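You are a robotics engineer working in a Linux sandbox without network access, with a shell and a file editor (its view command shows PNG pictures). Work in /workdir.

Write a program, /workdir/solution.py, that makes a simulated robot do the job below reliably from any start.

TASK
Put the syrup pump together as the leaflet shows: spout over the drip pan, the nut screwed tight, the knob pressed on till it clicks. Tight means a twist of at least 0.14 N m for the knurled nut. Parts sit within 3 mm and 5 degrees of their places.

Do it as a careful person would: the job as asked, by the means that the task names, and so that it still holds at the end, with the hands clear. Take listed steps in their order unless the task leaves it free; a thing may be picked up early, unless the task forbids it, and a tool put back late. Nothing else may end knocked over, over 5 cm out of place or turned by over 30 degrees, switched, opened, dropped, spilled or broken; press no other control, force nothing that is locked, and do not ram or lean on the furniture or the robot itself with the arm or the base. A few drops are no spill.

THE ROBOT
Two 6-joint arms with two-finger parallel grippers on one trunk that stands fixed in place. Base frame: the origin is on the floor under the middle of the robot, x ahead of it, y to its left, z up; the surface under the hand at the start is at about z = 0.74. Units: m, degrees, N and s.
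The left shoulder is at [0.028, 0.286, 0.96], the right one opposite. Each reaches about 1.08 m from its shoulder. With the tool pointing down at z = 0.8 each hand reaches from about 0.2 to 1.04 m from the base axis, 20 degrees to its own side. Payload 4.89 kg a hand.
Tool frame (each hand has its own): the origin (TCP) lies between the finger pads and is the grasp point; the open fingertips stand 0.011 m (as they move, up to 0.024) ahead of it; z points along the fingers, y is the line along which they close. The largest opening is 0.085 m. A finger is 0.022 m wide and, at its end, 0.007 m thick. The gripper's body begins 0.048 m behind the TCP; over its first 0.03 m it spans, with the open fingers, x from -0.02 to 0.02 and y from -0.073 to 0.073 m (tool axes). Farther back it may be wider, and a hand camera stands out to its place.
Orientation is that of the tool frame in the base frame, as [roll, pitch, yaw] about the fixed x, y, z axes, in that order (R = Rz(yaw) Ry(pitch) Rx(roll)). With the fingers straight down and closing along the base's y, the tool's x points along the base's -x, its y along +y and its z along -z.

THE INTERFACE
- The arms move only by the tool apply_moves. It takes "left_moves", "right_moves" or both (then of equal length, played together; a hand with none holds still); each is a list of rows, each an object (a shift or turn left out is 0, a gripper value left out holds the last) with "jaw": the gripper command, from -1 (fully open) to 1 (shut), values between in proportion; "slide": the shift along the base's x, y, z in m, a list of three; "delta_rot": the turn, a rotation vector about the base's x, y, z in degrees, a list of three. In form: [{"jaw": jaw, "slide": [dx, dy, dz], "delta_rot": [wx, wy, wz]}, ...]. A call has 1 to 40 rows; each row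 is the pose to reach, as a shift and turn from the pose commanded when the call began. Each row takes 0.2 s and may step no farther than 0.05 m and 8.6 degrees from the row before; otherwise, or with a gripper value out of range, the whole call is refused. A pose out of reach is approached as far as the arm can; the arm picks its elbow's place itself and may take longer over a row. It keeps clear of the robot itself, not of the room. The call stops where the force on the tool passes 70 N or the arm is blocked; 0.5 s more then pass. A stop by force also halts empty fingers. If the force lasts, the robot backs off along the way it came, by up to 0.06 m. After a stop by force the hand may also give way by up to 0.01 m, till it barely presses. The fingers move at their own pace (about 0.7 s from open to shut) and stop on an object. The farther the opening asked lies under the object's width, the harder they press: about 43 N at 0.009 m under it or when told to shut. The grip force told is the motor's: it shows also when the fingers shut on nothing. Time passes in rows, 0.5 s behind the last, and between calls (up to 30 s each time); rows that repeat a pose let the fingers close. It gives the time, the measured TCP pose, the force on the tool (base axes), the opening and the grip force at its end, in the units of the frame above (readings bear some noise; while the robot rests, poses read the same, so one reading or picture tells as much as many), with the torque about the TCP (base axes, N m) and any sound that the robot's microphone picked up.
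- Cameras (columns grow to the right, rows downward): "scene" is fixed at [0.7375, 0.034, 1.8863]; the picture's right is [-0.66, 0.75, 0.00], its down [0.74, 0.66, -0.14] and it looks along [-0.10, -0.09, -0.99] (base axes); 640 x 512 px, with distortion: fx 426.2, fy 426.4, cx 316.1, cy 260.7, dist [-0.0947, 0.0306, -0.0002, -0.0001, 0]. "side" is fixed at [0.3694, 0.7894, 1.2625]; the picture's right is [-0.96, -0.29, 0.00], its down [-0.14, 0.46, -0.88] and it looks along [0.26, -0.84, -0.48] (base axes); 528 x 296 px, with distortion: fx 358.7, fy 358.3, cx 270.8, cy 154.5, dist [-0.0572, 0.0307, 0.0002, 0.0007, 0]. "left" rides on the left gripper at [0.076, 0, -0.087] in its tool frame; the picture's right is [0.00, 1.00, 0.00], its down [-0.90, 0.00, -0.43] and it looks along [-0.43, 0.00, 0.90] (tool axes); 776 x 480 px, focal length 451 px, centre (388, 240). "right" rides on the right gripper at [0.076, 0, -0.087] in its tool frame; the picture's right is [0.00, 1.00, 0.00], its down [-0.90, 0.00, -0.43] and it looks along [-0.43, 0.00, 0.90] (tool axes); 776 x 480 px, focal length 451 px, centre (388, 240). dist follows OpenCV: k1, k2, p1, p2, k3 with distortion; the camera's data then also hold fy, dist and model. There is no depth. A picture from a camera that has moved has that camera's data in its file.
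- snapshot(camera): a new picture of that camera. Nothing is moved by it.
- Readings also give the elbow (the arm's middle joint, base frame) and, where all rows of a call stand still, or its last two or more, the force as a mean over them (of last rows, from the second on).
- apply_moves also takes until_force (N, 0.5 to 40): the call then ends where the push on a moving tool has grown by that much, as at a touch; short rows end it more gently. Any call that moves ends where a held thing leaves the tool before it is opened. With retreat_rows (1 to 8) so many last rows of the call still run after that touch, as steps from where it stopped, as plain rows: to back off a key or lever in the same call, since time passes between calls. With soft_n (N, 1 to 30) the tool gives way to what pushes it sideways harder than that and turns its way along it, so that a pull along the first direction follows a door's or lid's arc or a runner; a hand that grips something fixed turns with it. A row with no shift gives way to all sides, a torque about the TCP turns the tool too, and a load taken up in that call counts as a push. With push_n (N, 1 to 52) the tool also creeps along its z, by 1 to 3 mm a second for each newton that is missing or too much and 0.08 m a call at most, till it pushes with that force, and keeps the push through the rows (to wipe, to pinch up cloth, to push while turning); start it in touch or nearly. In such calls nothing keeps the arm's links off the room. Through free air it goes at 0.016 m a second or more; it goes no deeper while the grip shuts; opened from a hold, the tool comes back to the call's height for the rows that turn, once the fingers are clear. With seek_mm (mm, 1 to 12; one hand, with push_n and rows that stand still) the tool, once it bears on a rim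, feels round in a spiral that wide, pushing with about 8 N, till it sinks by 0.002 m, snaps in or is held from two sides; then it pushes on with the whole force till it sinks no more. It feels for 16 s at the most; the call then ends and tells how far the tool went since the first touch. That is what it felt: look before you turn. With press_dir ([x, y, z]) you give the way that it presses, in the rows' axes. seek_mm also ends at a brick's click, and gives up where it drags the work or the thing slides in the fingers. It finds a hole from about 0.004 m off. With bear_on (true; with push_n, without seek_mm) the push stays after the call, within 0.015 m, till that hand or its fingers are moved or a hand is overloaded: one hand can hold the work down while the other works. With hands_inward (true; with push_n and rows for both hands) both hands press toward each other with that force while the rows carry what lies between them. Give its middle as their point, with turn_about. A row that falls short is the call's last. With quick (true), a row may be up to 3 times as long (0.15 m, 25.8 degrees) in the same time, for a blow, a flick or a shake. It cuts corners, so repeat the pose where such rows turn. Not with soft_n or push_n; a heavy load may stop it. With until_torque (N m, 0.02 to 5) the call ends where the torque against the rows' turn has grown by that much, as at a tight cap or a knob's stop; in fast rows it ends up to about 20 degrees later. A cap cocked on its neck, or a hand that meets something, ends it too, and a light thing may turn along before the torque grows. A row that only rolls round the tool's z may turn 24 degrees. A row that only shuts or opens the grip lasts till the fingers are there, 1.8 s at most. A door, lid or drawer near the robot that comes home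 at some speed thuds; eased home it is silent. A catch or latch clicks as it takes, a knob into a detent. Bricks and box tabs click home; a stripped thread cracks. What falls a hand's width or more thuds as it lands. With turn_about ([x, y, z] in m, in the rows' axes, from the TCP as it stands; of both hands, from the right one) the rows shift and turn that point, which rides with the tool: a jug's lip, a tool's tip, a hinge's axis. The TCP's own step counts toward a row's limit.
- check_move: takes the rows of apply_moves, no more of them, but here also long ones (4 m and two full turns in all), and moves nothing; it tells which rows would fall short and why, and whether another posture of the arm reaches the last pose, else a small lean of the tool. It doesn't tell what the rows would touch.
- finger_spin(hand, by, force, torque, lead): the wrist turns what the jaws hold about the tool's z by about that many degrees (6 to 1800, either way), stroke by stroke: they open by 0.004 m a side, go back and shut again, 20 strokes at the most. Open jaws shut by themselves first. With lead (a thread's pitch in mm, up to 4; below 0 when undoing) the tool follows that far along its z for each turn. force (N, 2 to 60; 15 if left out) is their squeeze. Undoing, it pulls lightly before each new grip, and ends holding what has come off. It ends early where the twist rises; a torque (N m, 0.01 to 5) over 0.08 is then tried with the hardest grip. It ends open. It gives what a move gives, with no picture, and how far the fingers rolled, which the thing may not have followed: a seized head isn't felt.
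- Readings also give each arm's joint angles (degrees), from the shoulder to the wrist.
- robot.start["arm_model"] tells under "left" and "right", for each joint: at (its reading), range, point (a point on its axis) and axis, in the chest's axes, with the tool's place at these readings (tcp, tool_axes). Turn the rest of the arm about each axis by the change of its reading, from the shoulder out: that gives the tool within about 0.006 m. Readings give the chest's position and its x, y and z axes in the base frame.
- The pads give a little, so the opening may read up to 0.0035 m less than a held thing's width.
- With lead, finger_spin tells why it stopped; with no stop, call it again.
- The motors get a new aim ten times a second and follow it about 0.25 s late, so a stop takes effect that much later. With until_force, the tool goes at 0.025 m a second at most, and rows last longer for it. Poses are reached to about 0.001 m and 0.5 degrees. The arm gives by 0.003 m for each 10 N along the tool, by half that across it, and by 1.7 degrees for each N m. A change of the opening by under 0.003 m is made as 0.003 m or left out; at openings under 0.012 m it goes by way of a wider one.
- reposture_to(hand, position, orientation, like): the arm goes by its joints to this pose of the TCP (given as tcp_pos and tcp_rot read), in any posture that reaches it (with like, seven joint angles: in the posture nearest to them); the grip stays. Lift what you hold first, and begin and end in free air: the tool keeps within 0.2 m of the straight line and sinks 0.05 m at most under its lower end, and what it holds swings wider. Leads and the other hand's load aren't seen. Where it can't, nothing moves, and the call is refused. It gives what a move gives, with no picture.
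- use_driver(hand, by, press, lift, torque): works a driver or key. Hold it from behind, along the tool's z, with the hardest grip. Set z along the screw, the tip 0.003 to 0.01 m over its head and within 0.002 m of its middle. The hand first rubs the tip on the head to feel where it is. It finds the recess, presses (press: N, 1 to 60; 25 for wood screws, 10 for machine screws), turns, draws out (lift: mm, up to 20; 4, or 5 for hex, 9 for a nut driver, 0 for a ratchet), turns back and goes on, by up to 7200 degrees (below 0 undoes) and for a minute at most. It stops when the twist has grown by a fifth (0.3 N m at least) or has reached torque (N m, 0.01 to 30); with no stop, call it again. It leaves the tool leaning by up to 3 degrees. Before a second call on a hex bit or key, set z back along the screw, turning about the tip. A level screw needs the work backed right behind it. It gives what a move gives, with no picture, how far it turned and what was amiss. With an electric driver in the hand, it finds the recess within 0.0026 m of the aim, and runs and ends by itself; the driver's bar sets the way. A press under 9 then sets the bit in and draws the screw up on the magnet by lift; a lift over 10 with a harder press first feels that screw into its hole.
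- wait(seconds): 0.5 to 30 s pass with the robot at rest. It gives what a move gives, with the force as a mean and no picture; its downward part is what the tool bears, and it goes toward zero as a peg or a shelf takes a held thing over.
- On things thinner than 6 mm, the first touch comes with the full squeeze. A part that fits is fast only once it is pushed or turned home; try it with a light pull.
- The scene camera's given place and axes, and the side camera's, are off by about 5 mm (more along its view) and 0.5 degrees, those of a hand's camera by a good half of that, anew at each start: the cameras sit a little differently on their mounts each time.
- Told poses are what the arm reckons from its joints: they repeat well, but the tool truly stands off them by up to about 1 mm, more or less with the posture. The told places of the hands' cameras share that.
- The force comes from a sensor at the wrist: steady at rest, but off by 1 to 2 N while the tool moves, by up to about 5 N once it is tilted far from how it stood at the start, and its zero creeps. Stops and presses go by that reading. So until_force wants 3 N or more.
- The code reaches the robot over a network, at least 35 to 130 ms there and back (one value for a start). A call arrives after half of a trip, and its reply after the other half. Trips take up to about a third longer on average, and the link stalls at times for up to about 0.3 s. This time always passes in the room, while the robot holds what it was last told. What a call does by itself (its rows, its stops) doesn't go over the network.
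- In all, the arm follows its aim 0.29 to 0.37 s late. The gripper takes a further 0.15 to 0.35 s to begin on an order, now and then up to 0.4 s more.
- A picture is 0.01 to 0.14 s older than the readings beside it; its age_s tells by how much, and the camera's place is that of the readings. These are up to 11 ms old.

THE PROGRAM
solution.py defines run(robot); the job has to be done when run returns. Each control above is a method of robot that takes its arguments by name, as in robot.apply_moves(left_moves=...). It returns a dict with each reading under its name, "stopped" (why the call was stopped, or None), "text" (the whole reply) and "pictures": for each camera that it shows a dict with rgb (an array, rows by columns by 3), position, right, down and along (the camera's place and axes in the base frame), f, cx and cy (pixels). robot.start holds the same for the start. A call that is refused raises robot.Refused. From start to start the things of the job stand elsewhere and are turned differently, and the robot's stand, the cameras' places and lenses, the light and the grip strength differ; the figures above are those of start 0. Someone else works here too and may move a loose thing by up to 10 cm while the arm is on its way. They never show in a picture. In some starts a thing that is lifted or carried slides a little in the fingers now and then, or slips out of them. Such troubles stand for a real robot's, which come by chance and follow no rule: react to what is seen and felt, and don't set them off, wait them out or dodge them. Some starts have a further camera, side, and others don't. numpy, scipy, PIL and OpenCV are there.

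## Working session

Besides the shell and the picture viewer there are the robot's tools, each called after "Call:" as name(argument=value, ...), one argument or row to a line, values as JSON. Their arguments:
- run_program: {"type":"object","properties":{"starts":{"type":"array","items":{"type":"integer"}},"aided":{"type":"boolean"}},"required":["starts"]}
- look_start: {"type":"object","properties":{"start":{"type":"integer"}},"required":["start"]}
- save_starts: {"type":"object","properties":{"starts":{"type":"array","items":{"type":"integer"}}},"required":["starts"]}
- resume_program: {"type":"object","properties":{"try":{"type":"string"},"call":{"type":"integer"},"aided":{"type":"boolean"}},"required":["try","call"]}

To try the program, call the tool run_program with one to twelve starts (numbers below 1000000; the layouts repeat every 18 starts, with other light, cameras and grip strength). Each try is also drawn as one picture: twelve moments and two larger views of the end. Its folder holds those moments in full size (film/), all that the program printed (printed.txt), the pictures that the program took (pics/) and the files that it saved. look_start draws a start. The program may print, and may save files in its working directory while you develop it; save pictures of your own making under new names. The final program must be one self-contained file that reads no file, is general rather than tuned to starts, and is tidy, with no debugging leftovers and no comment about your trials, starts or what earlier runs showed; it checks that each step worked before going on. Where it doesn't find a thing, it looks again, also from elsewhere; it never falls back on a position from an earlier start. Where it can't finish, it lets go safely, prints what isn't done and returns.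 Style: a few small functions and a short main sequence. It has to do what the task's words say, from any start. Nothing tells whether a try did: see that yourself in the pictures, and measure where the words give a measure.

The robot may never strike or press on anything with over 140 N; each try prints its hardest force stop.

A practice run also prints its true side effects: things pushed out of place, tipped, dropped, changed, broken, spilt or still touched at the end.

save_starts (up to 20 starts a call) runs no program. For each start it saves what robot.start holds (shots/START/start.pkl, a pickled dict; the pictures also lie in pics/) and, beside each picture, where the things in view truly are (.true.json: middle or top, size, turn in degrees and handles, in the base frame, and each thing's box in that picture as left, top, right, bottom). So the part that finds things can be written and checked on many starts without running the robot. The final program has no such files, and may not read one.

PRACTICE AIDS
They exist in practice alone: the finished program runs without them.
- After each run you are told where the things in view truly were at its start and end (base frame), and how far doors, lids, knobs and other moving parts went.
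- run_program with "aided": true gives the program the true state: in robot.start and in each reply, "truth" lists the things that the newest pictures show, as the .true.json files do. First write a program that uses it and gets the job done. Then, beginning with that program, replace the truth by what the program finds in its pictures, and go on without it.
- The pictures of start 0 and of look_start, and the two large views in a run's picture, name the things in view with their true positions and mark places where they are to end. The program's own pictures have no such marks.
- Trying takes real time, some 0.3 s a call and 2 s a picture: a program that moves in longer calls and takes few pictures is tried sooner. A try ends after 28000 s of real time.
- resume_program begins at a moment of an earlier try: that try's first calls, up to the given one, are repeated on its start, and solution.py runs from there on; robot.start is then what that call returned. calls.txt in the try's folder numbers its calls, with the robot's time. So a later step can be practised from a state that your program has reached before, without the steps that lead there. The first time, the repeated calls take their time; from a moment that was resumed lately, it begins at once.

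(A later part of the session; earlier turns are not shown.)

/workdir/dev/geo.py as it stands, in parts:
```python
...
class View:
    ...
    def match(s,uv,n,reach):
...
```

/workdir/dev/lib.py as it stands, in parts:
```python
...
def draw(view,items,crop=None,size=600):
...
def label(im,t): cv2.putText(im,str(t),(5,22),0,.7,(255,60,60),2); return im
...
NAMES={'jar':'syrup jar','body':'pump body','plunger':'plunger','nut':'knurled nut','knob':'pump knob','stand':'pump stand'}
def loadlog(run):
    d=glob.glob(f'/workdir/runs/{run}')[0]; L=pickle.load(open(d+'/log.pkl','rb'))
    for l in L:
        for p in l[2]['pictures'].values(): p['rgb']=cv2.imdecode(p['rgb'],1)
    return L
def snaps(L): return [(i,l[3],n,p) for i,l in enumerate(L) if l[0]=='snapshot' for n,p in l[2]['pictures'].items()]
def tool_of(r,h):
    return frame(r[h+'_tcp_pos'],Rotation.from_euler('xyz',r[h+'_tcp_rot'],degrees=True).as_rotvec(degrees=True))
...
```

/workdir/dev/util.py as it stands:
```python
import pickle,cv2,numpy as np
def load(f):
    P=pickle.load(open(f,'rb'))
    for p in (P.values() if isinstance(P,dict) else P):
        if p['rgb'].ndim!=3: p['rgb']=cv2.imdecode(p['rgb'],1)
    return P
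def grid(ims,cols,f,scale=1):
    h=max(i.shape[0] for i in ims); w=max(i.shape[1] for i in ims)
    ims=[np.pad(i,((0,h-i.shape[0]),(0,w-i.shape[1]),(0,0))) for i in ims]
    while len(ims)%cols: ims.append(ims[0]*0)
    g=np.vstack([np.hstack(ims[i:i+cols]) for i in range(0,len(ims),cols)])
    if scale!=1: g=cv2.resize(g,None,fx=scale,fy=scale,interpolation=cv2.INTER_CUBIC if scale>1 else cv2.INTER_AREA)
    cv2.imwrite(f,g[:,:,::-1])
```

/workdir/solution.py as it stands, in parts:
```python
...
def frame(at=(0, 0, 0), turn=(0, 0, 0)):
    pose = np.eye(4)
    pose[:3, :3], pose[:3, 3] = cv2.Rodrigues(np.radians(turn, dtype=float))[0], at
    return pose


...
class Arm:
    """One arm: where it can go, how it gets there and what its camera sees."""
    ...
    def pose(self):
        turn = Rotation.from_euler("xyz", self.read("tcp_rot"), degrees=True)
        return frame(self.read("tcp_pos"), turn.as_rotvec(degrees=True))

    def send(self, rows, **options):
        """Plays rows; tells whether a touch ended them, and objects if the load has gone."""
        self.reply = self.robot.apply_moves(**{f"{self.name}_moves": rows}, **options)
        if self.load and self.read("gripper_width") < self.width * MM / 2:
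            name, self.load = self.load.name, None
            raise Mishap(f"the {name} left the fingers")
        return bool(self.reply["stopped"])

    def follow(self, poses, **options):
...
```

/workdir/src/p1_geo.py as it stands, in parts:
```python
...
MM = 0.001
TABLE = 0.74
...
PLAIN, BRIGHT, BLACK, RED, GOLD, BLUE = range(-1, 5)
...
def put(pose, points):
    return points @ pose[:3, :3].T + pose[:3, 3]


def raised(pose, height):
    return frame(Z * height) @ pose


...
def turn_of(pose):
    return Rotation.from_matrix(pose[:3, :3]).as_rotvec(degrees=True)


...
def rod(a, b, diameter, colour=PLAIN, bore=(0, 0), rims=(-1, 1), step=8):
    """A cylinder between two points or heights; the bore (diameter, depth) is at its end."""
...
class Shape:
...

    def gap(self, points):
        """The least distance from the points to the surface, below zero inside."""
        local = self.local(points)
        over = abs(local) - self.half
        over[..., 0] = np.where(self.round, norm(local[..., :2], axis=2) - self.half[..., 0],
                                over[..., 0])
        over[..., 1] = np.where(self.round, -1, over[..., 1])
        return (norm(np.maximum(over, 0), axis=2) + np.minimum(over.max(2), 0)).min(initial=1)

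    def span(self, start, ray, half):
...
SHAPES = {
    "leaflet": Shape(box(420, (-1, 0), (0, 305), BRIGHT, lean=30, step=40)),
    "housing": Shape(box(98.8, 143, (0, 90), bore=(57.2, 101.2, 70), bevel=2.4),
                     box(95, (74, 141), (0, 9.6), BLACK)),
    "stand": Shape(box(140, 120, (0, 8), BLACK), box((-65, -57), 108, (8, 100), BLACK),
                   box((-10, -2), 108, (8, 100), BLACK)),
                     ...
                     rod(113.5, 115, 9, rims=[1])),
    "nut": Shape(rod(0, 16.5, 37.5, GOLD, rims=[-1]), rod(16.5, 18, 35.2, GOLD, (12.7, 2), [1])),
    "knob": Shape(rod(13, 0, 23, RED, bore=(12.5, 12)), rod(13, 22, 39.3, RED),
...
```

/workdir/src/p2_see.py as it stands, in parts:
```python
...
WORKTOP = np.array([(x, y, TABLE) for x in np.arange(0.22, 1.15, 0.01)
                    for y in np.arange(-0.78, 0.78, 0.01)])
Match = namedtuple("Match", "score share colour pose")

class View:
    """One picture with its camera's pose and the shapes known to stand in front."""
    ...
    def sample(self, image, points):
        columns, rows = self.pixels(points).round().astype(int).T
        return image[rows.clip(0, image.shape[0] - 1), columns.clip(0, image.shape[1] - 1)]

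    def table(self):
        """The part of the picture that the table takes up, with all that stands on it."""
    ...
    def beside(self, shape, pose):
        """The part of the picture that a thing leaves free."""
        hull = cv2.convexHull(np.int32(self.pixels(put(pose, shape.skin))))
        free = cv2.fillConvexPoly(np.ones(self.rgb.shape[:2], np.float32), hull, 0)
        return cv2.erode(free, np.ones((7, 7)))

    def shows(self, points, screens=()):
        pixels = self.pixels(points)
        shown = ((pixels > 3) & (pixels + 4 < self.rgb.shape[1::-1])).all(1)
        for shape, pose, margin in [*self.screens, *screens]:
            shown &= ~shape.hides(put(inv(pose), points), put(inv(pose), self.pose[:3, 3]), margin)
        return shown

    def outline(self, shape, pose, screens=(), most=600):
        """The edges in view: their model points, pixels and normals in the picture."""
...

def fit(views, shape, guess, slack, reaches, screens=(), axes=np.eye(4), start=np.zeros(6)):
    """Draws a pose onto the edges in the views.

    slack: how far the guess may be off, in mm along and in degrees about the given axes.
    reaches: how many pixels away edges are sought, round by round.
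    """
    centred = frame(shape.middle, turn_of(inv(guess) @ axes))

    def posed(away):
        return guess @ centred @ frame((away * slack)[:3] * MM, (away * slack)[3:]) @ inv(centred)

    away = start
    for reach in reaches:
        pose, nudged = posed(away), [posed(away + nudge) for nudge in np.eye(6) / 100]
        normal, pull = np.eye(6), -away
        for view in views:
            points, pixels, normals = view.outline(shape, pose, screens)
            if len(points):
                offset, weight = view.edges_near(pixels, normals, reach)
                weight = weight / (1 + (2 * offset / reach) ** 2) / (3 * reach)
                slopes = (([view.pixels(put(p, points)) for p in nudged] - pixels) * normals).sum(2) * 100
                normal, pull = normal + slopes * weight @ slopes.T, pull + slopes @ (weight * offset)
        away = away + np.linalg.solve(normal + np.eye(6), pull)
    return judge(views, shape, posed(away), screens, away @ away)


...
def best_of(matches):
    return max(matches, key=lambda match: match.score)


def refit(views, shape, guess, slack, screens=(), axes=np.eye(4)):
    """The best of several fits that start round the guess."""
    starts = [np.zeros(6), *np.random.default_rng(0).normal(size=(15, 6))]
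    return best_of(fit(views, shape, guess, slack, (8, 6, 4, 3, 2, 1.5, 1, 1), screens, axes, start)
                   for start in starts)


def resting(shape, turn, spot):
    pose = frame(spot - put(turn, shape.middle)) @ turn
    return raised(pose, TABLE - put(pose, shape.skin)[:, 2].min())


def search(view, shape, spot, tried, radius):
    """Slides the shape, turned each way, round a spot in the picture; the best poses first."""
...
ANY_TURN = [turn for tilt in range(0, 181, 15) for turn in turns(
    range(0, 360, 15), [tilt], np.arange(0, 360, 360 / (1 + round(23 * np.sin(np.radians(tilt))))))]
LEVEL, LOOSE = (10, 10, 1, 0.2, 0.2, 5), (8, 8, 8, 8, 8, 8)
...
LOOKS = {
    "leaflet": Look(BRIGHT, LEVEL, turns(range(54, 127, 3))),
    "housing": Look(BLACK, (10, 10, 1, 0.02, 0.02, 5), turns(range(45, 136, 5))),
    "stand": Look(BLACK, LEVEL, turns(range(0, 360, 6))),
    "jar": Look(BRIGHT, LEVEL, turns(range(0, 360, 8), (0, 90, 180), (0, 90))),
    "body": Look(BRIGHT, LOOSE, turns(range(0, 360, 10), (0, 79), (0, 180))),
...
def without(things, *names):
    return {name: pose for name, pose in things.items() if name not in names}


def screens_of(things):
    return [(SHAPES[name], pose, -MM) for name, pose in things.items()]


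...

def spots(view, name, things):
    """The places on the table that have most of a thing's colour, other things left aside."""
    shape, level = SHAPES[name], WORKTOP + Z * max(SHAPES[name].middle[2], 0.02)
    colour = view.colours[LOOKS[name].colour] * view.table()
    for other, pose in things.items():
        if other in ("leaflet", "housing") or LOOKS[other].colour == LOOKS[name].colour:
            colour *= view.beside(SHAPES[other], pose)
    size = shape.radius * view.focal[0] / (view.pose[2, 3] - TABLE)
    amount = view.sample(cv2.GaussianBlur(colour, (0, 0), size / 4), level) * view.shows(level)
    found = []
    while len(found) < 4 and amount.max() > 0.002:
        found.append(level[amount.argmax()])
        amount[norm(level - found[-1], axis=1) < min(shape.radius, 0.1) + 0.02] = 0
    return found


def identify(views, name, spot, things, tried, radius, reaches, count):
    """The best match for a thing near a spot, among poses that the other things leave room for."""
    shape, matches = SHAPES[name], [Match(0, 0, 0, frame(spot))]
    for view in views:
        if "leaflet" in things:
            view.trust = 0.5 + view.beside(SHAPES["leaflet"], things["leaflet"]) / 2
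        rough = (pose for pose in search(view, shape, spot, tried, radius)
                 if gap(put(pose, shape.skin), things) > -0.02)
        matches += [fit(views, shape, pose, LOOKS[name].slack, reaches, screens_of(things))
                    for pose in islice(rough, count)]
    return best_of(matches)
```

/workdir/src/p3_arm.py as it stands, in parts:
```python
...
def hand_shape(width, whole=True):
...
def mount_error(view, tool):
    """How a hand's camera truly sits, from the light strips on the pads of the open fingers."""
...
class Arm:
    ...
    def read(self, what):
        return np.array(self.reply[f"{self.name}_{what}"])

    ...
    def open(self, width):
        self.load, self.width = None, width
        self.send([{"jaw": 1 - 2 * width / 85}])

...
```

Call:
resume_program(
  try="010_start0",
  call=146,
  aided=true,
)

```text
start 0: the program ran to its end; ended at 363 s after 20 calls; force stops 0; side effects: none; picture: runs/015_start0/film.png
truly, at the start (base frame, m): syrup jar middle [0.633, 0.136, 0.79], turned -14.0 degrees; pump body middle [0.712, -0.427, 0.766], turned -15.0 degrees; plunger middle [0.647, -0.256, 0.805], turned -69.0 degrees; knurled nut middle [0.515, 0.292, 0.749], turned 163.0 degrees; pump knob middle [0.411, -0.365, 0.754], turned -57.0 degrees; pump stand middle [0.63, -0.211, 0.79], turned -69.0 degrees
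truly, at the end (base frame, m): syrup jar middle [0.62, -0.02, 0.81], turned -91.0 degrees; pump body middle [0.589, -0.019, 0.841], turned -92.0 degrees; plunger middle [0.64, -0.021, 0.898], turned -161.0 degrees; knurled nut middle [0.64, -0.021, 0.902], turned 153.0 degrees; pump knob middle [0.411, -0.365, 0.754], turned -57.0 degrees; pump stand middle [0.63, -0.211, 0.79], turned -69.0 degrees; leaflet middle [0.955, 0.123, 0.873], turned -96.0 degrees
que grew by the amount asked; the commanded pose is now the measured one
run 346.6 [ 0.6402 -0.0199  0.9193] 109.3 [0.9 2.1 0.2] [-0.01  0.04 -0.15] 0.0381 41.9 [0.64, -0.02, 0.902] 173.0 -89.0 stopped in row 16 (left hand): the torque grew by the amount asked; the commanded pose is now the measured one None
step 347.5 [ 0.6395 -0.0207  0.9193] 107.6 [-0.5 -0.1 -0.8] [-0.08  0.04  0.01] 0.0381 42.5 [0.64, -0.021, 0.902] 171.0 -91.0 None None
step 348.4 [ 0.6396 -0.0206  0.9193] 105.8 [ 0.5 -0.2 -0.6] [-0.04  0.03  0.13] 0.0381 42.3 [0.64, -0.021, 0.902] 169.0 -92.0 None None
step 349.3 [ 0.6396 -0.0207  0.9192] 104.1 [ 0.5 -0.5 -0.9] [0.03 0.06 0.14] 0.0381 42.2 [0.64, -0.021, 0.902] 168.0 -92.0 None None
step 350.2 [ 0.6396 -0.0207  0.9192] 102.1 [ 0.2 -0.1 -0.2] [0.   0.01 0.17] 0.0381 42.2 [0.64, -0.021, 0.902] 166.0 -92.0 None None
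step 351.1 [ 0.6396 -0.0207  0.9192] 99.8 [0.3 0.2 0.2] [-0.04  0.04  0.19] 0.0381 41.7 [0.64, -0.021, 0.902] 163.0 -92.0 None None
step 352.1 [ 0.6396 -0.0207  0.9192] 98.1 [0.3 0.6 0.3] [-0.12  0.03  0.2 ] 0.0381 42.1 [0.64, -0.021, 0.902] 162.0 -92.0 None None
step 353.0 [ 0.6395 -0.0207  0.9192] 95.8 [ 0.3  0.2 -0.3] [-0.04  0.02  0.23] 0.0381 42.1 [0.64, -0.021, 0.902] 159.0 -92.0 None None
step 353.9 [ 0.6395 -0.0207  0.9192] 94.2 [ 0.2 -0.3 -0.7] [-0.03  0.04  0.22] 0.0381 42.8 [0.64, -0.021, 0.902] 158.0 -92.0 None None
step 354.8 [ 0.6395 -0.0207  0.9191] 92.0 [ 0.3  0.2 -0.6] [-0.09  0.05  0.21] 0.0381 42.2 [0.64, -0.021, 0.902] 156.0 -92.0 None None
step 355.7 [ 0.6395 -0.0207  0.9191] 90.3 [ 0.1  0.8 -0.2] [-0.16 -0.01  0.22] 0.0381 42.4 [0.64, -0.021, 0.902] 154.0 -92.0 None None
step 356.6 [ 0.6395 -0.0206  0.9191] 88.3 [-0.3  0.1  0.1] [-0.04 -0.06  0.31] 0.0381 41.3 [0.64, -0.021, 0.902] 153.0 -92.0 None None
step 357.5 [ 0.6395 -0.0206  0.9191] 86.3 [ 0.1  0.5 -0.2] [-0.11  0.03  0.23] 0.0376 42.2 [0.64, -0.021, 0.902] 153.0 -92.0 None None
step 358.4 [ 0.6395 -0.0206  0.9191] 84.0 [-0.2  0.7 -0.3] [-0.11 -0.02  0.18] 0.0376 41.0 [0.64, -0.021, 0.902] 153.0 -92.0 None None
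step 359.4 [ 0.6395 -0.0206  0.9191] 82.0 [ 0.4  0.6 -0.3] [-0.1   0.05  0.07] 0.0372 40.3 [0.64, -0.021, 0.902] 153.0 -92.0 None None
step 360.3 [ 0.6395 -0.0205  0.9191] 79.7 [ 0.8  0.2 -0.3] [-0.05  0.08  0.06] 0.0367 38.7 [0.64, -0.021, 0.902] 153.0 -92.0 None None
step 361.2 [ 0.6395 -0.0205  0.9191] 78.4 [ 0.9  0.2 -0.3] [-0.06  0.11  0.38] 0.0367 38.3 [0.64, -0.021, 0.902] 153.0 -92.0 None None
calls 21 pictures 0 clock 362.5 cpu 0
```

```bash
cd /workdir && head -5 runs/015_start0/printed.txt; cat > /tmp/a.py <<'E'
exec(open('/workdir/dev/lib.py').read())
L=loadlog('015_start0')
print(L[-2][2]['truth'])
print(L[-2][2]['text'])
s=pickle.load(open('shots/0/start.pkl','rb')); print(s['arm_model']['left']['range'],s['arm_model']['right']['range'])
L=loadlog('014_start0'); print(L[3][2]['text'])
E
python3 /tmp/a.py
```

```text
[ 26.6  35.8   0.   75.4 111.6  90.2 126.9]
shut 340.8 [ 0.6398 -0.0199  0.9209] -79.8 [-0.1  0.1 -0.2] [-0.03 -0.04 -0.02] 0.0381 42.0 [0.64, -0.02, 0.903] -16.0 -91.0 None None
   stopped: stopped in row 16 (left hand): the torque grew by the amount asked; the commanded pose is now the measured one
run 346.6 [ 0.6402 -0.0199  0.9193] 109.3 [0.9 2.1 0.2] [-0.01  0.04 -0.15] 0.0381 41.9 [0.64, -0.02, 0.902] 173.0 -89.0 stopped in row 16 (left hand): the torque grew by the amount asked; the commanded pose is now the measured one None
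step 347.5 [ 0.6395 -0.0207  0.9193] 107.6 [-0.5 -0.1 -0.8] [-0.08  0.04  0.01] 0.0381 42.5 [0.64, -0.021, 0.902] 171.0 -91.0 None None
[{'name': 'syrup jar', 'centre': [0.62, -0.02, 0.81], 'size': [0.056, 0.1, 0.1], 'yaw': -91.0, 'tilt': 0, 'foot_top_z': [0.76, 0.86]}, {'name': 'pump body', 'centre': [0.589, -0.019, 0.841], 'size': [0.06, 0.166, 0.133], 'yaw': -92.0, 'tilt': 0, 'foot_top_z': [0.775, 0.908]}, {'name': 'plunger', 'centre': [0.64, -0.021, 0.898], 'size': [0.02, 0.02, 0.115], 'yaw': -161.0, 'tilt': 0, 'foot_top_z': [0.84, 0.955]}, {'name': 'knurled nut', 'centre': [0.64, -0.021, 0.902], 'size': [0.038, 0.038, 0.018], 'yaw': 153.0, 'tilt': 0, 'foot_top_z': [0.893, 0.911]}, {'name': 'pump knob', 'centre': [0.411, -0.365, 0.754], 'size': [0.04, 0.04, 0.028], 'yaw': -57.0, 'tilt': 0, 'foot_top_z': [0.74, 0.768]}, {'name': 'pump stand', 'centre': [0.63, -0.211, 0.79], 'size': [0.14, 0.12, 0.1], 'yaw': -69.0, 'tilt': 0, 'foot_top_z': [0.74, 0.84]}, {'name': 'leaflet', 'centre': [0.955, 0.123, 0.873], 'size': [0.42, 0.193, 0.265], 'yaw': -96.0, 'tilt': 0, 'foot_top_z': [0.74, 1.005]}]
clock: 361.2
left_tcp_pos: [0.6395, -0.0205, 0.9191]
left_tcp_rot: [-180.0, 0.2, 78.4]
left_ft_force: [0.9, 0.2, -0.3]
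left_moment: [-0.06, 0.11, 0.38]
left_gripper_width: 0.0367
left_finger_force: 38.3
left_joint angles: [26.6, 36.0, 0.0, 75.3, 111.3, 89.8, -75.1]
left_elbow: [0.2801, 0.302, 1.3039]
right_tcp_pos: [0.5, -0.45, 1.0502]
right_tcp_rot: [179.7, 0.0, 179.7]
right_ft_force: [1.2, -0.2, -0.5]
right_moment: [0.03, 0.19, 0.0]
right_gripper_width: 0.0851
right_finger_force: 0.1
right_joint angles: [-21.7, -8.4, 0.0, 111.4, 102.9, 89.8, -21.4]
right_elbow: [0.0051, -0.3909, 1.3799]
left joints allow a turn about the tool's z of: [100.0, -250.0]
chest position: [-0.0002, -0.0001, 0.9601]
chest axes: [[1.0, 0.0, 0.0], [0.0, 1.0, 0.0], [0.0, 0.0, 1.0]]
[[-170.0, 170.0], [-95.0, 112.0], [0.0, 0.0], [2.0, 164.0], [-66.0, 273.0], [-170.0, 170.0], [-175.0, 175.0]] [[-170.0, 170.0], [-95.0, 112.0], [0.0, 0.0], [2.0, 164.0], [-66.0, 273.0], [-170.0, 170.0], [-175.0, 175.0]]
clock: 343.3
left_tcp_pos: [0.6394, -0.0209, 0.9208]
left_tcp_rot: [-179.6, -0.3, -22.0]
left_ft_force: [1.7, 0.9, 0.2]
left_moment: [-0.21, 0.14, 0.02]
left_gripper_width: 0.0367
left_finger_force: 42.6
left_joint angles: [26.8, 35.9, 0.0, 75.2, 111.4, 90.4, -175.2]
left_elbow: [0.2801, 0.3009, 1.3039]
left hand out of reach, approached as far as the arm can: row 8 (row 8: joint 6 at its end (1 is at the shoulder); short by 0.001 m and 14.0 degrees)
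right_tcp_pos: [0.5, -0.45, 1.0502]
right_tcp_rot: [179.7, 0.0, 179.7]
right_ft_force: [0.7, -0.2, -0.6]
right_moment: [0.03, 0.13, 0.0]
right_gripper_width: 0.0851
right_finger_force: 0.1
right_joint angles: [-21.7, -8.4, 0.0, 111.4, 102.9, 89.8, -21.4]
right_elbow: [0.0051, -0.3909, 1.3799]
left joints allow a turn about the tool's z of: [0.0, -350.0]
chest position: [-0.0002, -0.0001, 0.9601]
chest axes: [[1.0, 0.0, 0.0], [0.0, 1.0, 0.0], [0.0, 0.0, 1.0]]
```

```bash
cd /workdir && cat > dev/x.py <<'E'


def run(robot):
    a=Arm(robot,'left'); T0=a.pose
    def show(t):
        tr={x['name']:x for x in a.reply.get('truth') or []}
        n=tr.get('knurled nut',{}); b=tr.get('pump body',{})
        print(t,a.reply['clock'],a.read('tcp_rot')[2],a.read('moment')[2],a.read('gripper_width'),a.read('finger_force'),n.get('yaw'),b.get('yaw'),a.reply['stopped'],a.reply.get('heard'))
    a.open(50); a.send([{'jaw':1}]); show('shut')
    for i in range(12):
        a.follow([a.pose@frame(turn=Z*1.5)]); show('step')
    T0=a.pose
    a.follow([T0@frame(turn=Z*t) for t in range(8,65,8)]); show('run')
    a.open(55); print(robot.wait(seconds=1)['text'])
E
cat src/p[123]*.py dev/x.py dev/logwrap.py > solution.py; tail -2 runs/015_start0/calls.txt
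```

```text
165 361.2 s apply_moves
166 362.5 s apply_moves
```

Call:
resume_program(
  try="015_start0",
  call=165,
  aided=true,
)

```text
start 0: the program ran to its end; ended at 382 s after 17 calls; force stops 0; side effects: none; picture: runs/016_start0/film.png
truly, at the start (base frame, m): syrup jar middle [0.633, 0.136, 0.79], turned -14.0 degrees; pump body middle [0.712, -0.427, 0.766], turned -15.0 degrees; plunger middle [0.647, -0.256, 0.805], turned -69.0 degrees; knurled nut middle [0.515, 0.292, 0.749], turned 163.0 degrees; pump knob middle [0.411, -0.365, 0.754], turned -57.0 degrees; pump stand middle [0.63, -0.211, 0.79], turned -69.0 degrees
truly, at the end (base frame, m): syrup jar middle [0.62, -0.02, 0.81], turned -91.0 degrees; pump body middle [0.589, -0.019, 0.841], turned -92.0 degrees; plunger middle [0.64, -0.021, 0.898], turned -161.0 degrees; knurled nut middle [0.64, -0.021, 0.902], turned 153.0 degrees; pump knob middle [0.411, -0.365, 0.754], turned -57.0 degrees; pump stand middle [0.63, -0.211, 0.79], turned -69.0 degrees; leaflet middle [0.955, 0.123, 0.873], turned -96.0 degrees
shut 364.5 77.9 -0.03 0.0367 42.6 153.0 -92.0 None None
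step 365.4 77.4 0.57 0.0367 42.5 153.0 -92.0 None None
step 366.3 76.2 0.78 0.0367 43.6 153.0 -92.0 None None
step 367.2 74.6 0.81 0.0372 42.8 153.0 -92.0 None None
step 368.1 72.9 0.76 0.0372 42.9 153.0 -92.0 None None
step 369.0 71.6 0.7 0.0376 42.8 153.0 -92.0 None None
step 370.9 69.9 0.62 0.0376 42.3 153.0 -92.0 None None
step 371.8 68.5 0.6 0.0376 43.1 153.0 -92.0 None None
step 372.7 66.5 0.55 0.0381 43.0 153.0 -92.0 None None
step 373.6 64.9 0.51 0.0381 42.9 153.0 -92.0 None None
step 374.5 63.8 0.48 0.0381 43.1 153.0 -92.0 None None
step 375.4 62.0 0.42 0.0381 43.2 153.0 -92.0 None None
step 376.3 60.6 0.4 0.0381 42.6 153.0 -92.0 None None
run 379.6 -4.0 0.16 0.0376 42.8 153.0 -92.0 None None
clock: 382.4
left_tcp_pos: [0.6402, -0.0204, 0.9196]
left_tcp_rot: [179.6, 0.0, -4.5]
left_ft_force: [0.2, 0.4, -0.2]
left_mean force: [0.03, 0.4, -0.22]
left_moment: [-0.06, 0.01, -0.04]
left_gripper_width: 0.0548
left_finger_force: 0.1
left_joint angles: [26.5, 36.0, 0.0, 75.3, 111.4, 89.7, -158.0]
left_elbow: [0.2809, 0.302, 1.3041]
right_tcp_pos: [0.4999, -0.4499, 1.0501]
right_tcp_rot: [179.7, 0.0, 179.7]
right_ft_force: [1.1, -0.1, -0.6]
right_mean force: [0.96, -0.14, -0.57]
right_moment: [0.03, 0.18, 0.0]
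right_gripper_width: 0.0851
right_finger_force: 0.1
right_joint angles: [-21.7, -8.4, 0.0, 111.4, 102.9, 89.8, -21.4]
right_elbow: [0.0049, -0.3911, 1.3801]
chest position: [-0.0002, -0.0001, 0.9601]
chest axes: [[1.0, 0.0, 0.0], [0.0, 1.0, 0.0], [0.0, 0.0, 1.0]]
calls 18 pictures 0 clock 382.4 cpu 0
```

```bash
cd /workdir
python3 - <<'E'
import re
def sub(f,a,b):
    s=open(f).read(); assert s.count(a)==1,(f,a,s.count(a)); open(f,'w').write(s.replace(a,b))
f='src/p1_geo.py'
sub(f,'''    def gap(self, points):
        """The least distance from the points to the surface, below zero inside."""
        local = self.local(points)
        over = abs(local) - self.half
        over[..., 0] = np.where(self.round, norm(local[..., :2], axis=2) - self.half[..., 0],
                                over[..., 0])
        over[..., 1] = np.where(self.round, -1, over[..., 1])
        return (norm(np.maximum(over, 0), axis=2) + np.minimum(over.max(2), 0)).min(initial=1)
''','''    def distance(self, local, half):
        x, y, z = (abs(local) - half).T
        x = np.where(self.round.T, np.hypot(*local.T[:2]) - half.T[0], x)
        over = np.array([x, np.where(self.round.T, -1, y), z])
        return norm(np.maximum(over, 0), axis=0) + np.minimum(over.max(0), 0)

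    def gap(self, points):
        """The least distance from the points to the surface, below zero inside."""
        local = self.local(points)
        return np.maximum(self.distance(local, self.half),
                          -self.distance(local - self.half * Z, self.bore)).min(initial=1)
''')
sub(f,'''rod(0, 16.5, 37.5, GOLD, rims=[-1]), rod(16.5, 18''','''rod(16.5, 0, 37.5, GOLD, (27.5, 12), [1]),
                 rod(16.5, 18''')
f='src/p2_see.py'
sub(f,'''def fit(views, shape, guess, slack, reaches, screens=(), axes=np.eye(4), start=np.zeros(6)):''','''def fit(views, shape, guess, slack, reaches, screens=(), pivot=None, start=np.zeros(6)):''')
sub(f,'''in degrees about the given axes.''','''in degrees about the pivot's axes.''')
sub(f,'''    centred = frame(shape.middle, turn_of(inv(guess) @ axes))

    def posed(away):
        return guess @ centred @ frame((away * slack)[:3] * MM, (away * slack)[3:]) @ inv(centred)
''','''    pivot = frame(put(guess, shape.middle)) if pivot is None else pivot

    def posed(away):
        return pivot @ frame((away * slack)[:3] * MM, (away * slack)[3:]) @ inv(pivot) @ guess
''')
sub(f,'''screens=(), axes=np.eye(4)):
    """The best''','''screens=(), pivot=None):
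    """The best''')
sub(f,'screens, axes, start)','screens, pivot, start)')
sub(f,'''    return raised(pose, TABLE - put(pose, shape.skin)[:, 2].min())''','''    return raised(pose, spot[2] - put(pose, shape.skin)[:, 2].min())''')
s=open(f).read(); s=s[:s.index('def spots(')]+'''def spots(view, name, things):
    """The places on the table that have most of a thing's colour, other things left aside."""
    shape, level = SHAPES[name], WORKTOP + Z * max(SHAPES[name].middle[2], 0.02)
    colour = view.colours[LOOKS[name].colour] * view.table()
    for other, pose in things.items():
        if other in ("leaflet", "housing") or LOOKS[other].colour == LOOKS[name].colour:
            colour *= 0.03 * (other != "leaflet") + view.beside(SHAPES[other], pose)
    size = shape.radius * view.focal[0] / (view.pose[2, 3] - TABLE)
    amount = view.sample(cv2.GaussianBlur(colour, (0, 0), size / 4), level) * view.shows(level)
    found = []
    while len(found) < 4 and amount.max() > 0.002:
        found.append(WORKTOP[amount.argmax()])
        amount[norm(WORKTOP - found[-1], axis=1) < min(shape.radius, 0.1) + 0.02] = 0
    return found


def under(name, pose):
    return np.array([*put(pose, SHAPES[name].middle)[:2], TABLE])


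def identify(views, name, spot, things, look, radius, reaches, count):
    """The best match for a thing near a spot, among poses that the other things leave room for."""
    shape, matches = SHAPES[name], [Match(0, 0, 0, frame(spot))]
    for view in views:
        if "leaflet" in things:
            view.trust = 0.5 + view.beside(SHAPES["leaflet"], things["leaflet"]) / 2
        rough = (pose for pose in search(view, shape, spot, look.turns, radius)
                 if gap(put(pose, shape.skin), things) > -0.02)
        matches += [fit(views, shape, pose, look.slack, reaches, screens_of(things))
                    for pose in islice(rough, count)]
    return best_of(matches)


def guesses(view, name, things):
    """Where a picture from far off may show a thing, the likeliest first."""
    found, reaches = [], (3, 2, 1.5, 1)
    for spot in spots(view, name, things):
        radius = min(SHAPES[name].radius, 0.12) + 0.02
        rough = identify([view], name, spot, things, LOOKS[name], radius, reaches, 3)
        fine = identify([view], name, under(name, rough.pose), things, LOOKS[name], 0.02, reaches, 6)
        found.append(best_of([rough, fine]))
    return sorted((match for match in found if match.score > 0), key=lambda match: -match.score)


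def recognise(views, name, spot, things):
    """A thing in close views: lying as it usually does, or else leaning or on top of something."""
    usual, matches = LOOKS[name], []
    loose = usual._replace(slack=LOOSE)
    for look, height in [(usual, 0), (loose._replace(turns=ANY_TURN), 0),
                         *product([loose], (0.02, 0.06, 0.09, 0.125))]:
        rough = identify(views, name, spot + Z * height, things, look, 0.07, (12, 9, 6, 4, 3, 2, 1), 15)
        level, free = [refit(views, SHAPES[name], rough.pose, np.minimum(slack, 3), screens_of(things))
                       for slack in (look.slack, LOOSE)]
        matches.append(free if free.score > 1.15 * level.score else level)
        if best_of(matches).share > SURE:
            break
    return best_of(matches)
'''
s=s.replace('''Match = namedtuple''','''SURE, LIKELY, FAINT = 0.58, 0.47, 0.33  # shares of a model's edges that a picture bears out
Match = namedtuple''')
open(f,'w').write(s)
E
cat > /tmp/t5.py <<'E'
exec(open('/workdir/dev/lib.py').read())
def job(d):
    L=loadlog(d[5:]); S=snaps(L); M={}; ims={}; out=[]
    for h in('left','right'): M[h]=mount_error(View(L[0][2]['pictures'][h]),tool_of(L[0][2],h))
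    v=View(S[2][3]); th={}; tr={t['name']:t for l in L for t in l[2].get('truth') or []}; sc={}
    for n in SHAPES:
        t=time.time(); c=guesses(v,n,th); sc[n]='/'.join('%.1f'%x[0] for x in c[:3])+(' sh %.2f'%c[0].share if c else '')+' %.0fs'%(time.time()-t)
        if c: th[n]=c[0].pose
    def err(n,T): return (put(T,SHAPES[n].middle)-tr[NAMES[n]]['centre'])*1000 if NAMES.get(n) in tr else np.zeros(3)
    tl=lambda T:np.degrees(np.arccos(np.clip(T[2,2],-1,1)))
    for n in ['housing','jar','body','plunger','nut','knob']:
        V=[]
        for i,t,h,p in S:
            if t==n: w=View(p,M[h]); w.screens.append((hand_shape(85,False),tool_of(L[i-1][2],h),.0015)); V.append(w)
        o=f'{d[-2:]} {n:8} scene {sc[n]:26} e{norm(err(n,th[n])) if n in th else -1:4.0f} t{tl(th[n]) if n in th else -1:4.0f}'
        t=time.time(); m=recognise(V,n,under(n,th.get(n,th['stand'])),without(th,n)); T=m.pose
        o+=f" | {m.score:.1f} {m.share:.2f} {m.colour:.2f} {np.round(err(n,T),1)} tilt {tl(T):.1f}/{tr.get(NAMES.get(n),{}).get('tilt')} {time.time()-t:.0f}s"
        if n=='housing':
            sh=frame((T-th[n])[:3,3]); v.pose=sh@v.pose; th={k:sh@p for k,p in th.items()}
        th[n]=T; k=fit([v],SHAPES[n],T,(4,4,1,1,1,1),(3,2,1.5,1),screens_of(without(th,n))); o+=f' | known {k.score:.1f} {k.share:.2f} {k.colour:.2f} {norm((k.pose-T)[:3,3])*1000:.0f}'
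        out.append((n,o)); ims[n]=[label(draw(w,[(SHAPES[n],th[n])],12,270),d[-2:]) for w in V if len(w.outline(SHAPES[n],th[n])[0])]
    pickle.dump(th,open(f'dev/th{int(d[-2:])%18}.pkl','wb'))
    return out,ims
from multiprocessing import Pool
R=Pool(2).map(job,sorted(glob.glob('runs/01[23]_*')))
for n in ['housing','jar','body','plunger','nut','knob']:
    for out,_ in R: print(dict(out)[n])
    grid([i for _,ims in R for i in ims[n]],7,f'pics/f_{n}.png')
E
export OMP_NUM_THREADS=1 OPENBLAS_NUM_THREADS=1; time python3 /tmp/t5.py
```

```text
19 housing  scene 8.0/7.7/3.5 sh 0.71 1s     e   0 t   0 | 15.9 0.81 0.88 [0. 0. 0.] tilt 0.0/None 5s | known 7.5 0.71 0.41 0
30 housing  scene 7.5/2.3/1.5 sh 0.75 1s     e   0 t   0 | 12.7 0.75 0.46 [0. 0. 0.] tilt 0.0/None 6s | known 7.9 0.77 0.37 1
18 housing  scene 9.0/8.4/8.1 sh 0.73 1s     e   0 t   0 | 13.4 0.76 0.59 [0. 0. 0.] tilt 0.0/None 5s | known 8.3 0.77 0.36 1
20 housing  scene 9.3/9.2/9.0 sh 0.77 1s     e   0 t   0 | 10.4 0.65 0.41 [0. 0. 0.] tilt 0.0/None 6s | known 9.0 0.77 0.64 0
21 housing  scene 9.2/9.2/9.1 sh 0.81 1s     e   0 t   0 | 13.5 0.78 0.52 [0. 0. 0.] tilt 1.1/None 6s | known 9.7 0.84 0.64 1
22 housing  scene 9.8/9.8/2.7 sh 0.83 1s     e   0 t   0 | 11.6 0.68 0.54 [0. 0. 0.] tilt 0.0/None 6s | known 9.9 0.84 0.77 1
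23 housing  scene 9.4/2.9/2.6 sh 0.78 1s     e   0 t   0 | 10.8 0.72 0.27 [0. 0. 0.] tilt 0.0/None 6s | known 9.8 0.80 0.71 1
24 housing  scene 9.4/2.4 sh 0.73 1s         e   0 t   0 | 11.8 0.73 0.40 [0. 0. 0.] tilt 0.0/None 5s | known 8.3 0.73 0.50 1
26 housing  scene 9.0/8.8/1.5 sh 0.70 1s     e   0 t   0 | 10.6 0.68 0.42 [0. 0. 0.] tilt 0.0/None 5s | known 8.0 0.71 0.46 1
27 housing  scene 9.3/9.3/4.0 sh 0.82 1s     e   0 t   0 | 15.3 0.79 0.88 [0. 0. 0.] tilt 0.0/None 5s | known 9.4 0.83 0.61 0
28 housing  scene 7.7/7.6/1.5 sh 0.71 1s     e   0 t   0 | 10.4 0.67 0.55 [0. 0. 0.] tilt 0.0/None 5s | known 9.1 0.76 0.71 1
32 housing  scene 7.3/6.3/2.1 sh 0.74 1s     e   0 t   0 | 11.6 0.72 0.50 [0. 0. 0.] tilt 0.0/None 5s | known 7.8 0.77 0.32 0
33 housing  scene 8.3/8.2/3.1 sh 0.66 1s     e   0 t   0 | 9.4 0.63 0.47 [0. 0. 0.] tilt 0.0/None 5s | known 8.7 0.70 0.90 1
35 housing  scene 9.8/9.3/3.3 sh 0.74 1s     e   0 t   0 | 11.8 0.73 0.40 [0. 0. 0.] tilt 0.0/None 5s | known 9.1 0.74 0.67 1
19 jar      scene 6.0/6.0/4.2 sh 0.72 2s     e   7 t   0 | 13.7 0.77 0.41 [-0.6 -0.9 -0.2] tilt 0.3/0 7s | known 3.6 0.53 0.46 0
30 jar      scene 9.5/9.4/3.6 sh 0.80 2s     e   1 t   0 | 14.7 0.67 0.89 [-1.2 -0.5 -0.4] tilt 0.3/0 7s | known 9.3 0.81 0.66 2
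18 jar      scene 9.2/9.0/3.1 sh 0.82 2s     e   4 t   0 | 16.5 0.77 0.57 [-1.7  1.1 -0.3] tilt 0.1/0 7s | known 9.2 0.83 0.84 2
20 jar      scene 8.4/3.2/3.0 sh 0.76 2s     e   4 t   0 | 18.2 0.87 0.50 [-0.2 -0.   0.4] tilt 0.1/0 7s | known 8.7 0.80 0.84 5
21 jar      scene 8.7/8.7/4.5 sh 0.78 2s     e   4 t   0 | 15.7 0.74 0.72 [0.8 0.8 0.5] tilt 0.3/0 7s | known 8.6 0.78 0.79 4
22 jar      scene 7.4/7.3/7.3 sh 0.74 2s     e   2 t   0 | 15.6 0.74 0.70 [-1.4 -0.3  0.4] tilt 0.1/0 7s | known 7.3 0.75 0.51 1
23 jar      scene 9.1/9.1/3.5 sh 0.80 2s     e   4 t   0 | 16.2 0.73 0.76 [0.6 1.1 0.3] tilt 0.1/0 7s | known 8.9 0.80 0.81 2
24 jar      scene 9.2/9.2/4.3 sh 0.76 2s     e   3 t   0 | 17.1 0.79 0.65 [-0.3 -0.6 -0.2] tilt 0.1/0 7s | known 9.5 0.78 0.82 2
26 jar      scene 9.9/9.9/2.7 sh 0.83 2s     e   4 t   0 | 19.3 0.87 0.58 [ 1.4 -0.8  0.7] tilt 0.3/0 7s | known 9.5 0.82 0.79 5
27 jar      scene 8.0/3.8/3.7 sh 0.74 2s     e   1 t   0 | 16.8 0.85 0.42 [ 0.3 -0.8  0.6] tilt 0.2/0 6s | known 8.2 0.76 0.78 1
28 jar      scene 8.8/8.7/8.4 sh 0.74 2s     e   3 t   0 | 17.3 0.73 0.90 [-0.9 -1.2 -0.3] tilt 0.3/0 7s | known 9.1 0.76 0.84 3
32 jar      scene 8.9/8.9/3.8 sh 0.79 2s     e   3 t   0 | 17.6 0.85 0.51 [ 0.8 -1.  -0.2] tilt 0.1/0 6s | known 7.7 0.76 0.55 3
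33 jar      scene 9.5/9.5/3.0 sh 0.84 2s     e   3 t   0 | 17.8 0.88 0.46 [ 0.  -0.1  0.2] tilt 0.2/0 7s | known 9.6 0.84 0.81 2
35 jar      scene 9.8/9.7/3.3 sh 0.81 2s     e   5 t   0 | 17.2 0.85 0.37 [-1.1 -1.2  0.3] tilt 0.3/0 7s | known 9.5 0.79 0.84 5
19 body     scene 7.1/7.1/6.8 sh 0.69 2s     e  11 t  79 | 10.8 0.68 0.40 [-2.6 -2.3  1.7] tilt 77.1/77 6s | known 4.8 0.53 0.37 1
30 body     scene 7.5/7.5/1.9 sh 0.83 2s     e   3 t  80 | 8.2 0.69 0.56 [-1.3  0.1 -0.5] tilt 79.2/79 7s | known 7.5 0.83 0.34 2
18 body     scene 8.6/8.6/2.4 sh 0.76 3s     e   9 t  81 | 12.6 0.73 0.45 [-1.2  2.5  1.3] tilt 79.2/79 7s | known 6.0 0.61 0.40 4
20 body     scene 8.2/3.5/2.1 sh 0.82 3s     e   6 t  80 | 11.1 0.72 0.46 [-0.8 -1.5 -1.1] tilt 78.9/79 6s | known 7.5 0.79 0.20 3
21 body     scene 9.5/9.5/9.4 sh 0.84 2s     e   5 t  80 | 15.8 0.84 0.57 [-1.  -0.8  1.1] tilt 79.0/79 6s | known 9.5 0.83 0.54 4
22 body     scene 9.2/9.2/9.2 sh 0.81 3s     e   4 t  82 | 12.1 0.72 0.47 [-1.4 -1.7  0.2] tilt 79.0/79 6s | known 8.6 0.78 0.44 1
23 body     scene 9.5/9.5/9.5 sh 0.83 3s     e   7 t  78 | 13.8 0.77 0.49 [-2.2 -2.6  0.8] tilt 77.7/77 6s | known 9.3 0.83 0.45 0
24 body     scene 9.3/9.3/2.3 sh 0.80 2s     e   5 t  79 | 13.7 0.78 0.52 [-1.8 -0.4 -0.2] tilt 78.6/79 6s | known 9.2 0.79 0.49 3
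26 body     scene 9.2/9.2/2.1 sh 0.80 2s     e   2 t  80 | 11.5 0.70 0.40 [-0.2  0.7  0.9] tilt 78.6/79 6s | known 9.0 0.79 0.43 2
27 body     scene 6.8/3.1/2.3 sh 0.75 2s     e   3 t  77 | 11.9 0.75 0.44 [-2.  -0.4  0.1] tilt 79.5/79 6s | known 6.5 0.73 0.25 2
28 body     scene 9.1/9.0/2.1 sh 0.79 2s     e   5 t  74 | 13.3 0.75 0.56 [-0.  -3.2  1.5] tilt 71.0/71 6s | known 9.0 0.80 0.38 1
32 body     scene 6.7/5.9/2.0 sh 0.67 2s     e   3 t  75 | 13.1 0.77 0.44 [1.6 0.  1.1] tilt 69.9/70 6s | known 8.9 0.80 0.38 3
33 body     scene 4.8/3.8/2.9 sh 0.64 2s     e  18 t   4 | 8.8 0.68 0.42 [ 0.4 -2.1 -0.1] tilt 8.1/8 6s | known 5.8 0.71 0.38 1
35 body     scene 3.5/3.1 sh 0.51 2s         e  47 t  80 | 6.7 0.62 0.28 [ 3.   3.9 -1. ] tilt 70.4/70 32s | known 4.1 0.54 0.30 0
19 plunger  scene 2.9/2.5/1.4 sh 0.54 1s     e  15 t   4 | 6.6 0.59 0.35 [-1.4 -2.1  1.2] tilt 8.8/9 4s | known 1.3 0.42 0.05 1
30 plunger  scene 3.0/1.7/1.3 sh 0.59 1s     e   9 t   4 | 7.8 0.62 0.55 [ 0.2 -1.2 -2.6] tilt 3.4/0 4s | known 1.5 0.43 0.43 1
18 plunger  scene 2.9/2.8/2.6 sh 0.59 2s     e   8 t   2 | 7.6 0.65 0.43 [-0.7  0.1 -0.9] tilt 1.2/0 4s | known 1.7 0.46 0.41 1
20 plunger  scene 2.5/2.4/2.4 sh 0.59 1s     e   9 t   3 | 6.2 0.56 0.40 [-2.4 -2.7  0.1] tilt 2.8/0 38s | known 2.0 0.50 0.39 1
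21 plunger  scene 2.6 sh 0.54 0s             e   9 t   5 | 8.1 0.68 0.49 [-1.3 -0.7 -1.2] tilt 1.2/0 4s | known 1.9 0.47 0.51 1
22 plunger  scene 2.7/2.7/1.6 sh 0.60 1s     e   9 t   3 | 8.5 0.69 0.40 [ 0.5 -1.3 -0.3] tilt 1.2/0 4s | known 1.9 0.50 0.24 2
23 plunger  scene 2.0/2.0/2.0 sh 0.55 2s     e  16 t   5 | 7.0 0.61 0.43 [-0.9 -2.4 -1.5] tilt 10.3/9 4s | known 2.6 0.57 0.50 1
24 plunger  scene 2.8/2.7/1.8 sh 0.53 2s     e   9 t   0 | 7.0 0.61 0.41 [-1.  -1.2 -2.1] tilt 1.5/0 4s | known 1.6 0.43 0.33 1
26 plunger  scene 4.0/1.3/1.2 sh 0.65 1s     e   8 t   1 | 6.9 0.61 0.40 [-0.9 -1.1  0.2] tilt 1.6/0 4s | known 3.5 0.61 0.37 1
27 plunger  scene 2.9/2.9/2.5 sh 0.57 2s     e  57 t  93 | 8.8 0.71 0.40 [-1.3 -1.1 -0.7] tilt 1.2/0 4s | known 2.6 0.57 0.40 0
28 plunger  scene 3.7 sh 0.63 0s             e   9 t   1 | 7.7 0.65 0.38 [-1.2 -1.3 -0.6] tilt 1.2/0 4s | known 3.0 0.56 0.43 1
32 plunger  scene 3.3/2.1/1.5 sh 0.63 1s     e   8 t   2 | 6.2 0.57 0.49 [-0.6 -1.5 -2.4] tilt 1.0/0 36s | known 3.0 0.59 0.49 0
33 plunger  scene 3.2 sh 0.63 0s             e   9 t   2 | 6.9 0.61 0.42 [ 0.  -0.9 -2.3] tilt 1.1/0 4s | known 2.5 0.53 0.43 1
35 plunger  scene 2.9/2.6/1.3 sh 0.56 1s     e   7 t   4 | 9.1 0.73 0.41 [-0.9 -0.2  0.6] tilt 1.1/0 4s | known 1.8 0.44 0.33 0
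19 nut      scene 4.3/4.2 sh 0.71 1s         e   8 t   0 | 8.0 0.71 0.72 [-0.7 -0.3  0. ] tilt 0.0/0 3s | known 2.2 0.42 0.63 1
30 nut      scene 4.4/4.4 sh 0.74 1s         e   2 t   0 | 7.1 0.70 0.48 [-0.4 -0.6 -0.4] tilt 0.0/0 3s | known 4.4 0.75 0.47 1
18 nut      scene 3.7/3.6 sh 0.72 1s         e   5 t   0 | 7.0 0.67 0.57 [-1.3  1.7 -0. ] tilt 0.0/0 3s | known 3.6 0.71 0.40 3
20 nut      scene 3.8/3.8/3.7 sh 0.71 1s     e   6 t   0 | 7.6 0.71 0.58 [0.7 1.2 0.9] tilt 0.0/0 3s | known 2.0 0.47 0.52 1
21 nut      scene 3.5/3.3 sh 0.65 1s         e   4 t   0 | 9.2 0.79 0.71 [1.1 0.4 0.3] tilt 0.0/0 3s | known 2.7 0.57 0.59 3
22 nut      scene 4.2 sh 0.72 0s             e   2 t   0 | 7.7 0.71 0.62 [-0.8 -1.2  0.1] tilt 0.0/0 3s | known 3.8 0.68 0.54 1
23 nut      scene 3.7/3.7 sh 0.70 1s         e   2 t   0 | 7.6 0.72 0.53 [0.8 2.7 0.6] tilt 0.0/0 3s | known 3.6 0.69 0.39 2
24 nut      scene 3.8/3.8 sh 0.69 1s         e   2 t   0 | 7.8 0.72 0.59 [-0.1  0.9  0.8] tilt 0.0/0 3s | known 3.7 0.67 0.45 2
26 nut      scene 3.9/3.9 sh 0.71 1s         e   5 t   0 | 8.3 0.76 0.57 [ 0.8 -0.6  1.1] tilt 0.0/0 3s | known 2.9 0.57 0.47 2
27 nut      scene 3.5/3.4 sh 0.70 1s         e   2 t   0 | 8.0 0.72 0.65 [-0.3 -0.7  0.3] tilt 0.0/0 3s | known 3.4 0.70 0.36 1
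28 nut      scene 4.4/4.4 sh 0.72 1s         e   6 t   0 | 6.8 0.65 0.61 [0.5 0.1 1.1] tilt 0.0/0 3s | known 2.3 0.46 0.64 2
32 nut      scene 3.8/3.8/3.8 sh 0.68 1s     e   2 t   0 | 8.4 0.77 0.53 [ 1.2 -0.3  0.8] tilt 0.0/0 3s | known 3.7 0.68 0.47 2
33 nut      scene 4.3/4.1 sh 0.75 1s         e   4 t   0 | 7.9 0.74 0.54 [-0.6  1.1 -0. ] tilt 0.0/0 3s | known 3.9 0.71 0.40 2
35 nut      scene 3.7/3.6 sh 0.67 1s         e   3 t   0 | 7.9 0.73 0.55 [-0.4 -0.8  0.8] tilt 0.0/0 3s | known 3.5 0.66 0.46 3
19 knob     scene 4.0/4.0/2.3 sh 0.64 1s     e  12 t   0 | 7.6 0.68 0.91 [-1.7 -0.7 -0.3] tilt 0.0/0 3s | known 1.1 0.30 0.70 1
30 knob     scene 4.0 sh 0.71 0s             e   5 t   0 | 7.8 0.73 0.88 [-0.6 -0.3 -0.8] tilt 0.0/0 3s | known 3.7 0.67 0.78 5
18 knob     scene 3.9/1.3/1.1 sh 0.70 1s     e   9 t   0 | 8.1 0.73 0.88 [-0.2  0.4 -0.2] tilt 0.0/0 3s | known 1.8 0.41 0.74 3
20 knob     scene 3.9/1.2/1.1 sh 0.67 1s     e   4 t   0 | 7.8 0.70 0.95 [-2.1  0.9 -1.1] tilt 0.0/0 3s | known 3.7 0.66 0.89 1
21 knob     scene 3.6/2.0/2.0 sh 0.64 1s     e   4 t   0 | 8.5 0.76 0.94 [-1.1  0.4 -1.2] tilt 0.0/0 3s | known 3.5 0.62 0.85 3
22 knob     scene 3.7/3.7 sh 0.69 1s         e   3 t   0 | 8.5 0.76 0.95 [ 0.9 -0.4 -1. ] tilt 0.0/0 3s | known 3.6 0.67 0.74 3
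23 knob     scene 4.1/1.8/1.1 sh 0.69 1s     e   4 t   0 | 8.3 0.75 0.93 [-2.  -0.8 -0.7] tilt 0.0/0 3s | known 4.0 0.69 0.82 1
24 knob     scene 3.8/1.7/1.6 sh 0.64 1s     e   7 t  58 | 8.1 0.72 0.94 [-0.6 -0.7 -0.7] tilt 0.0/0 3s | known 2.4 0.47 0.74 2
26 knob     scene 3.4/2.0/1.7 sh 0.60 1s     e   3 t  58 | 7.9 0.70 0.86 [-0.5 -1.2 -0.8] tilt 0.0/0 3s | known 3.2 0.62 0.61 1
27 knob     scene 3.5/3.5/1.6 sh 0.59 1s     e   5 t  58 | 8.0 0.73 0.87 [-0.9 -0.4 -1.1] tilt 0.0/0 3s | known 3.5 0.65 0.73 1
28 knob     scene 4.7/1.3/1.3 sh 0.74 1s     e   2 t   0 | 8.0 0.72 0.91 [-1.7 -1.2 -1.3] tilt 0.0/0 3s | known 4.6 0.72 0.93 2
32 knob     scene 4.1/1.9/1.5 sh 0.63 1s     e   5 t  58 | 7.9 0.71 0.96 [-0.8 -0.4 -0.8] tilt 0.0/0 3s | known 4.0 0.67 0.87 1
33 knob     scene 3.8/2.0/1.5 sh 0.64 1s     e   2 t   0 | 7.2 0.65 0.94 [-0.8 -0.9 -1.2] tilt 0.0/0 3s | known 3.8 0.63 0.91 1
35 knob     scene 4.0/1.7/1.5 sh 0.67 1s     e   7 t   0 | 8.8 0.77 0.95 [-0.4  1.3 -0.4] tilt 0.0/0 3s | known 1.4 0.34 0.75 2
real	5m40.619s
user	10m36.916s
sys	0m5.784s
```

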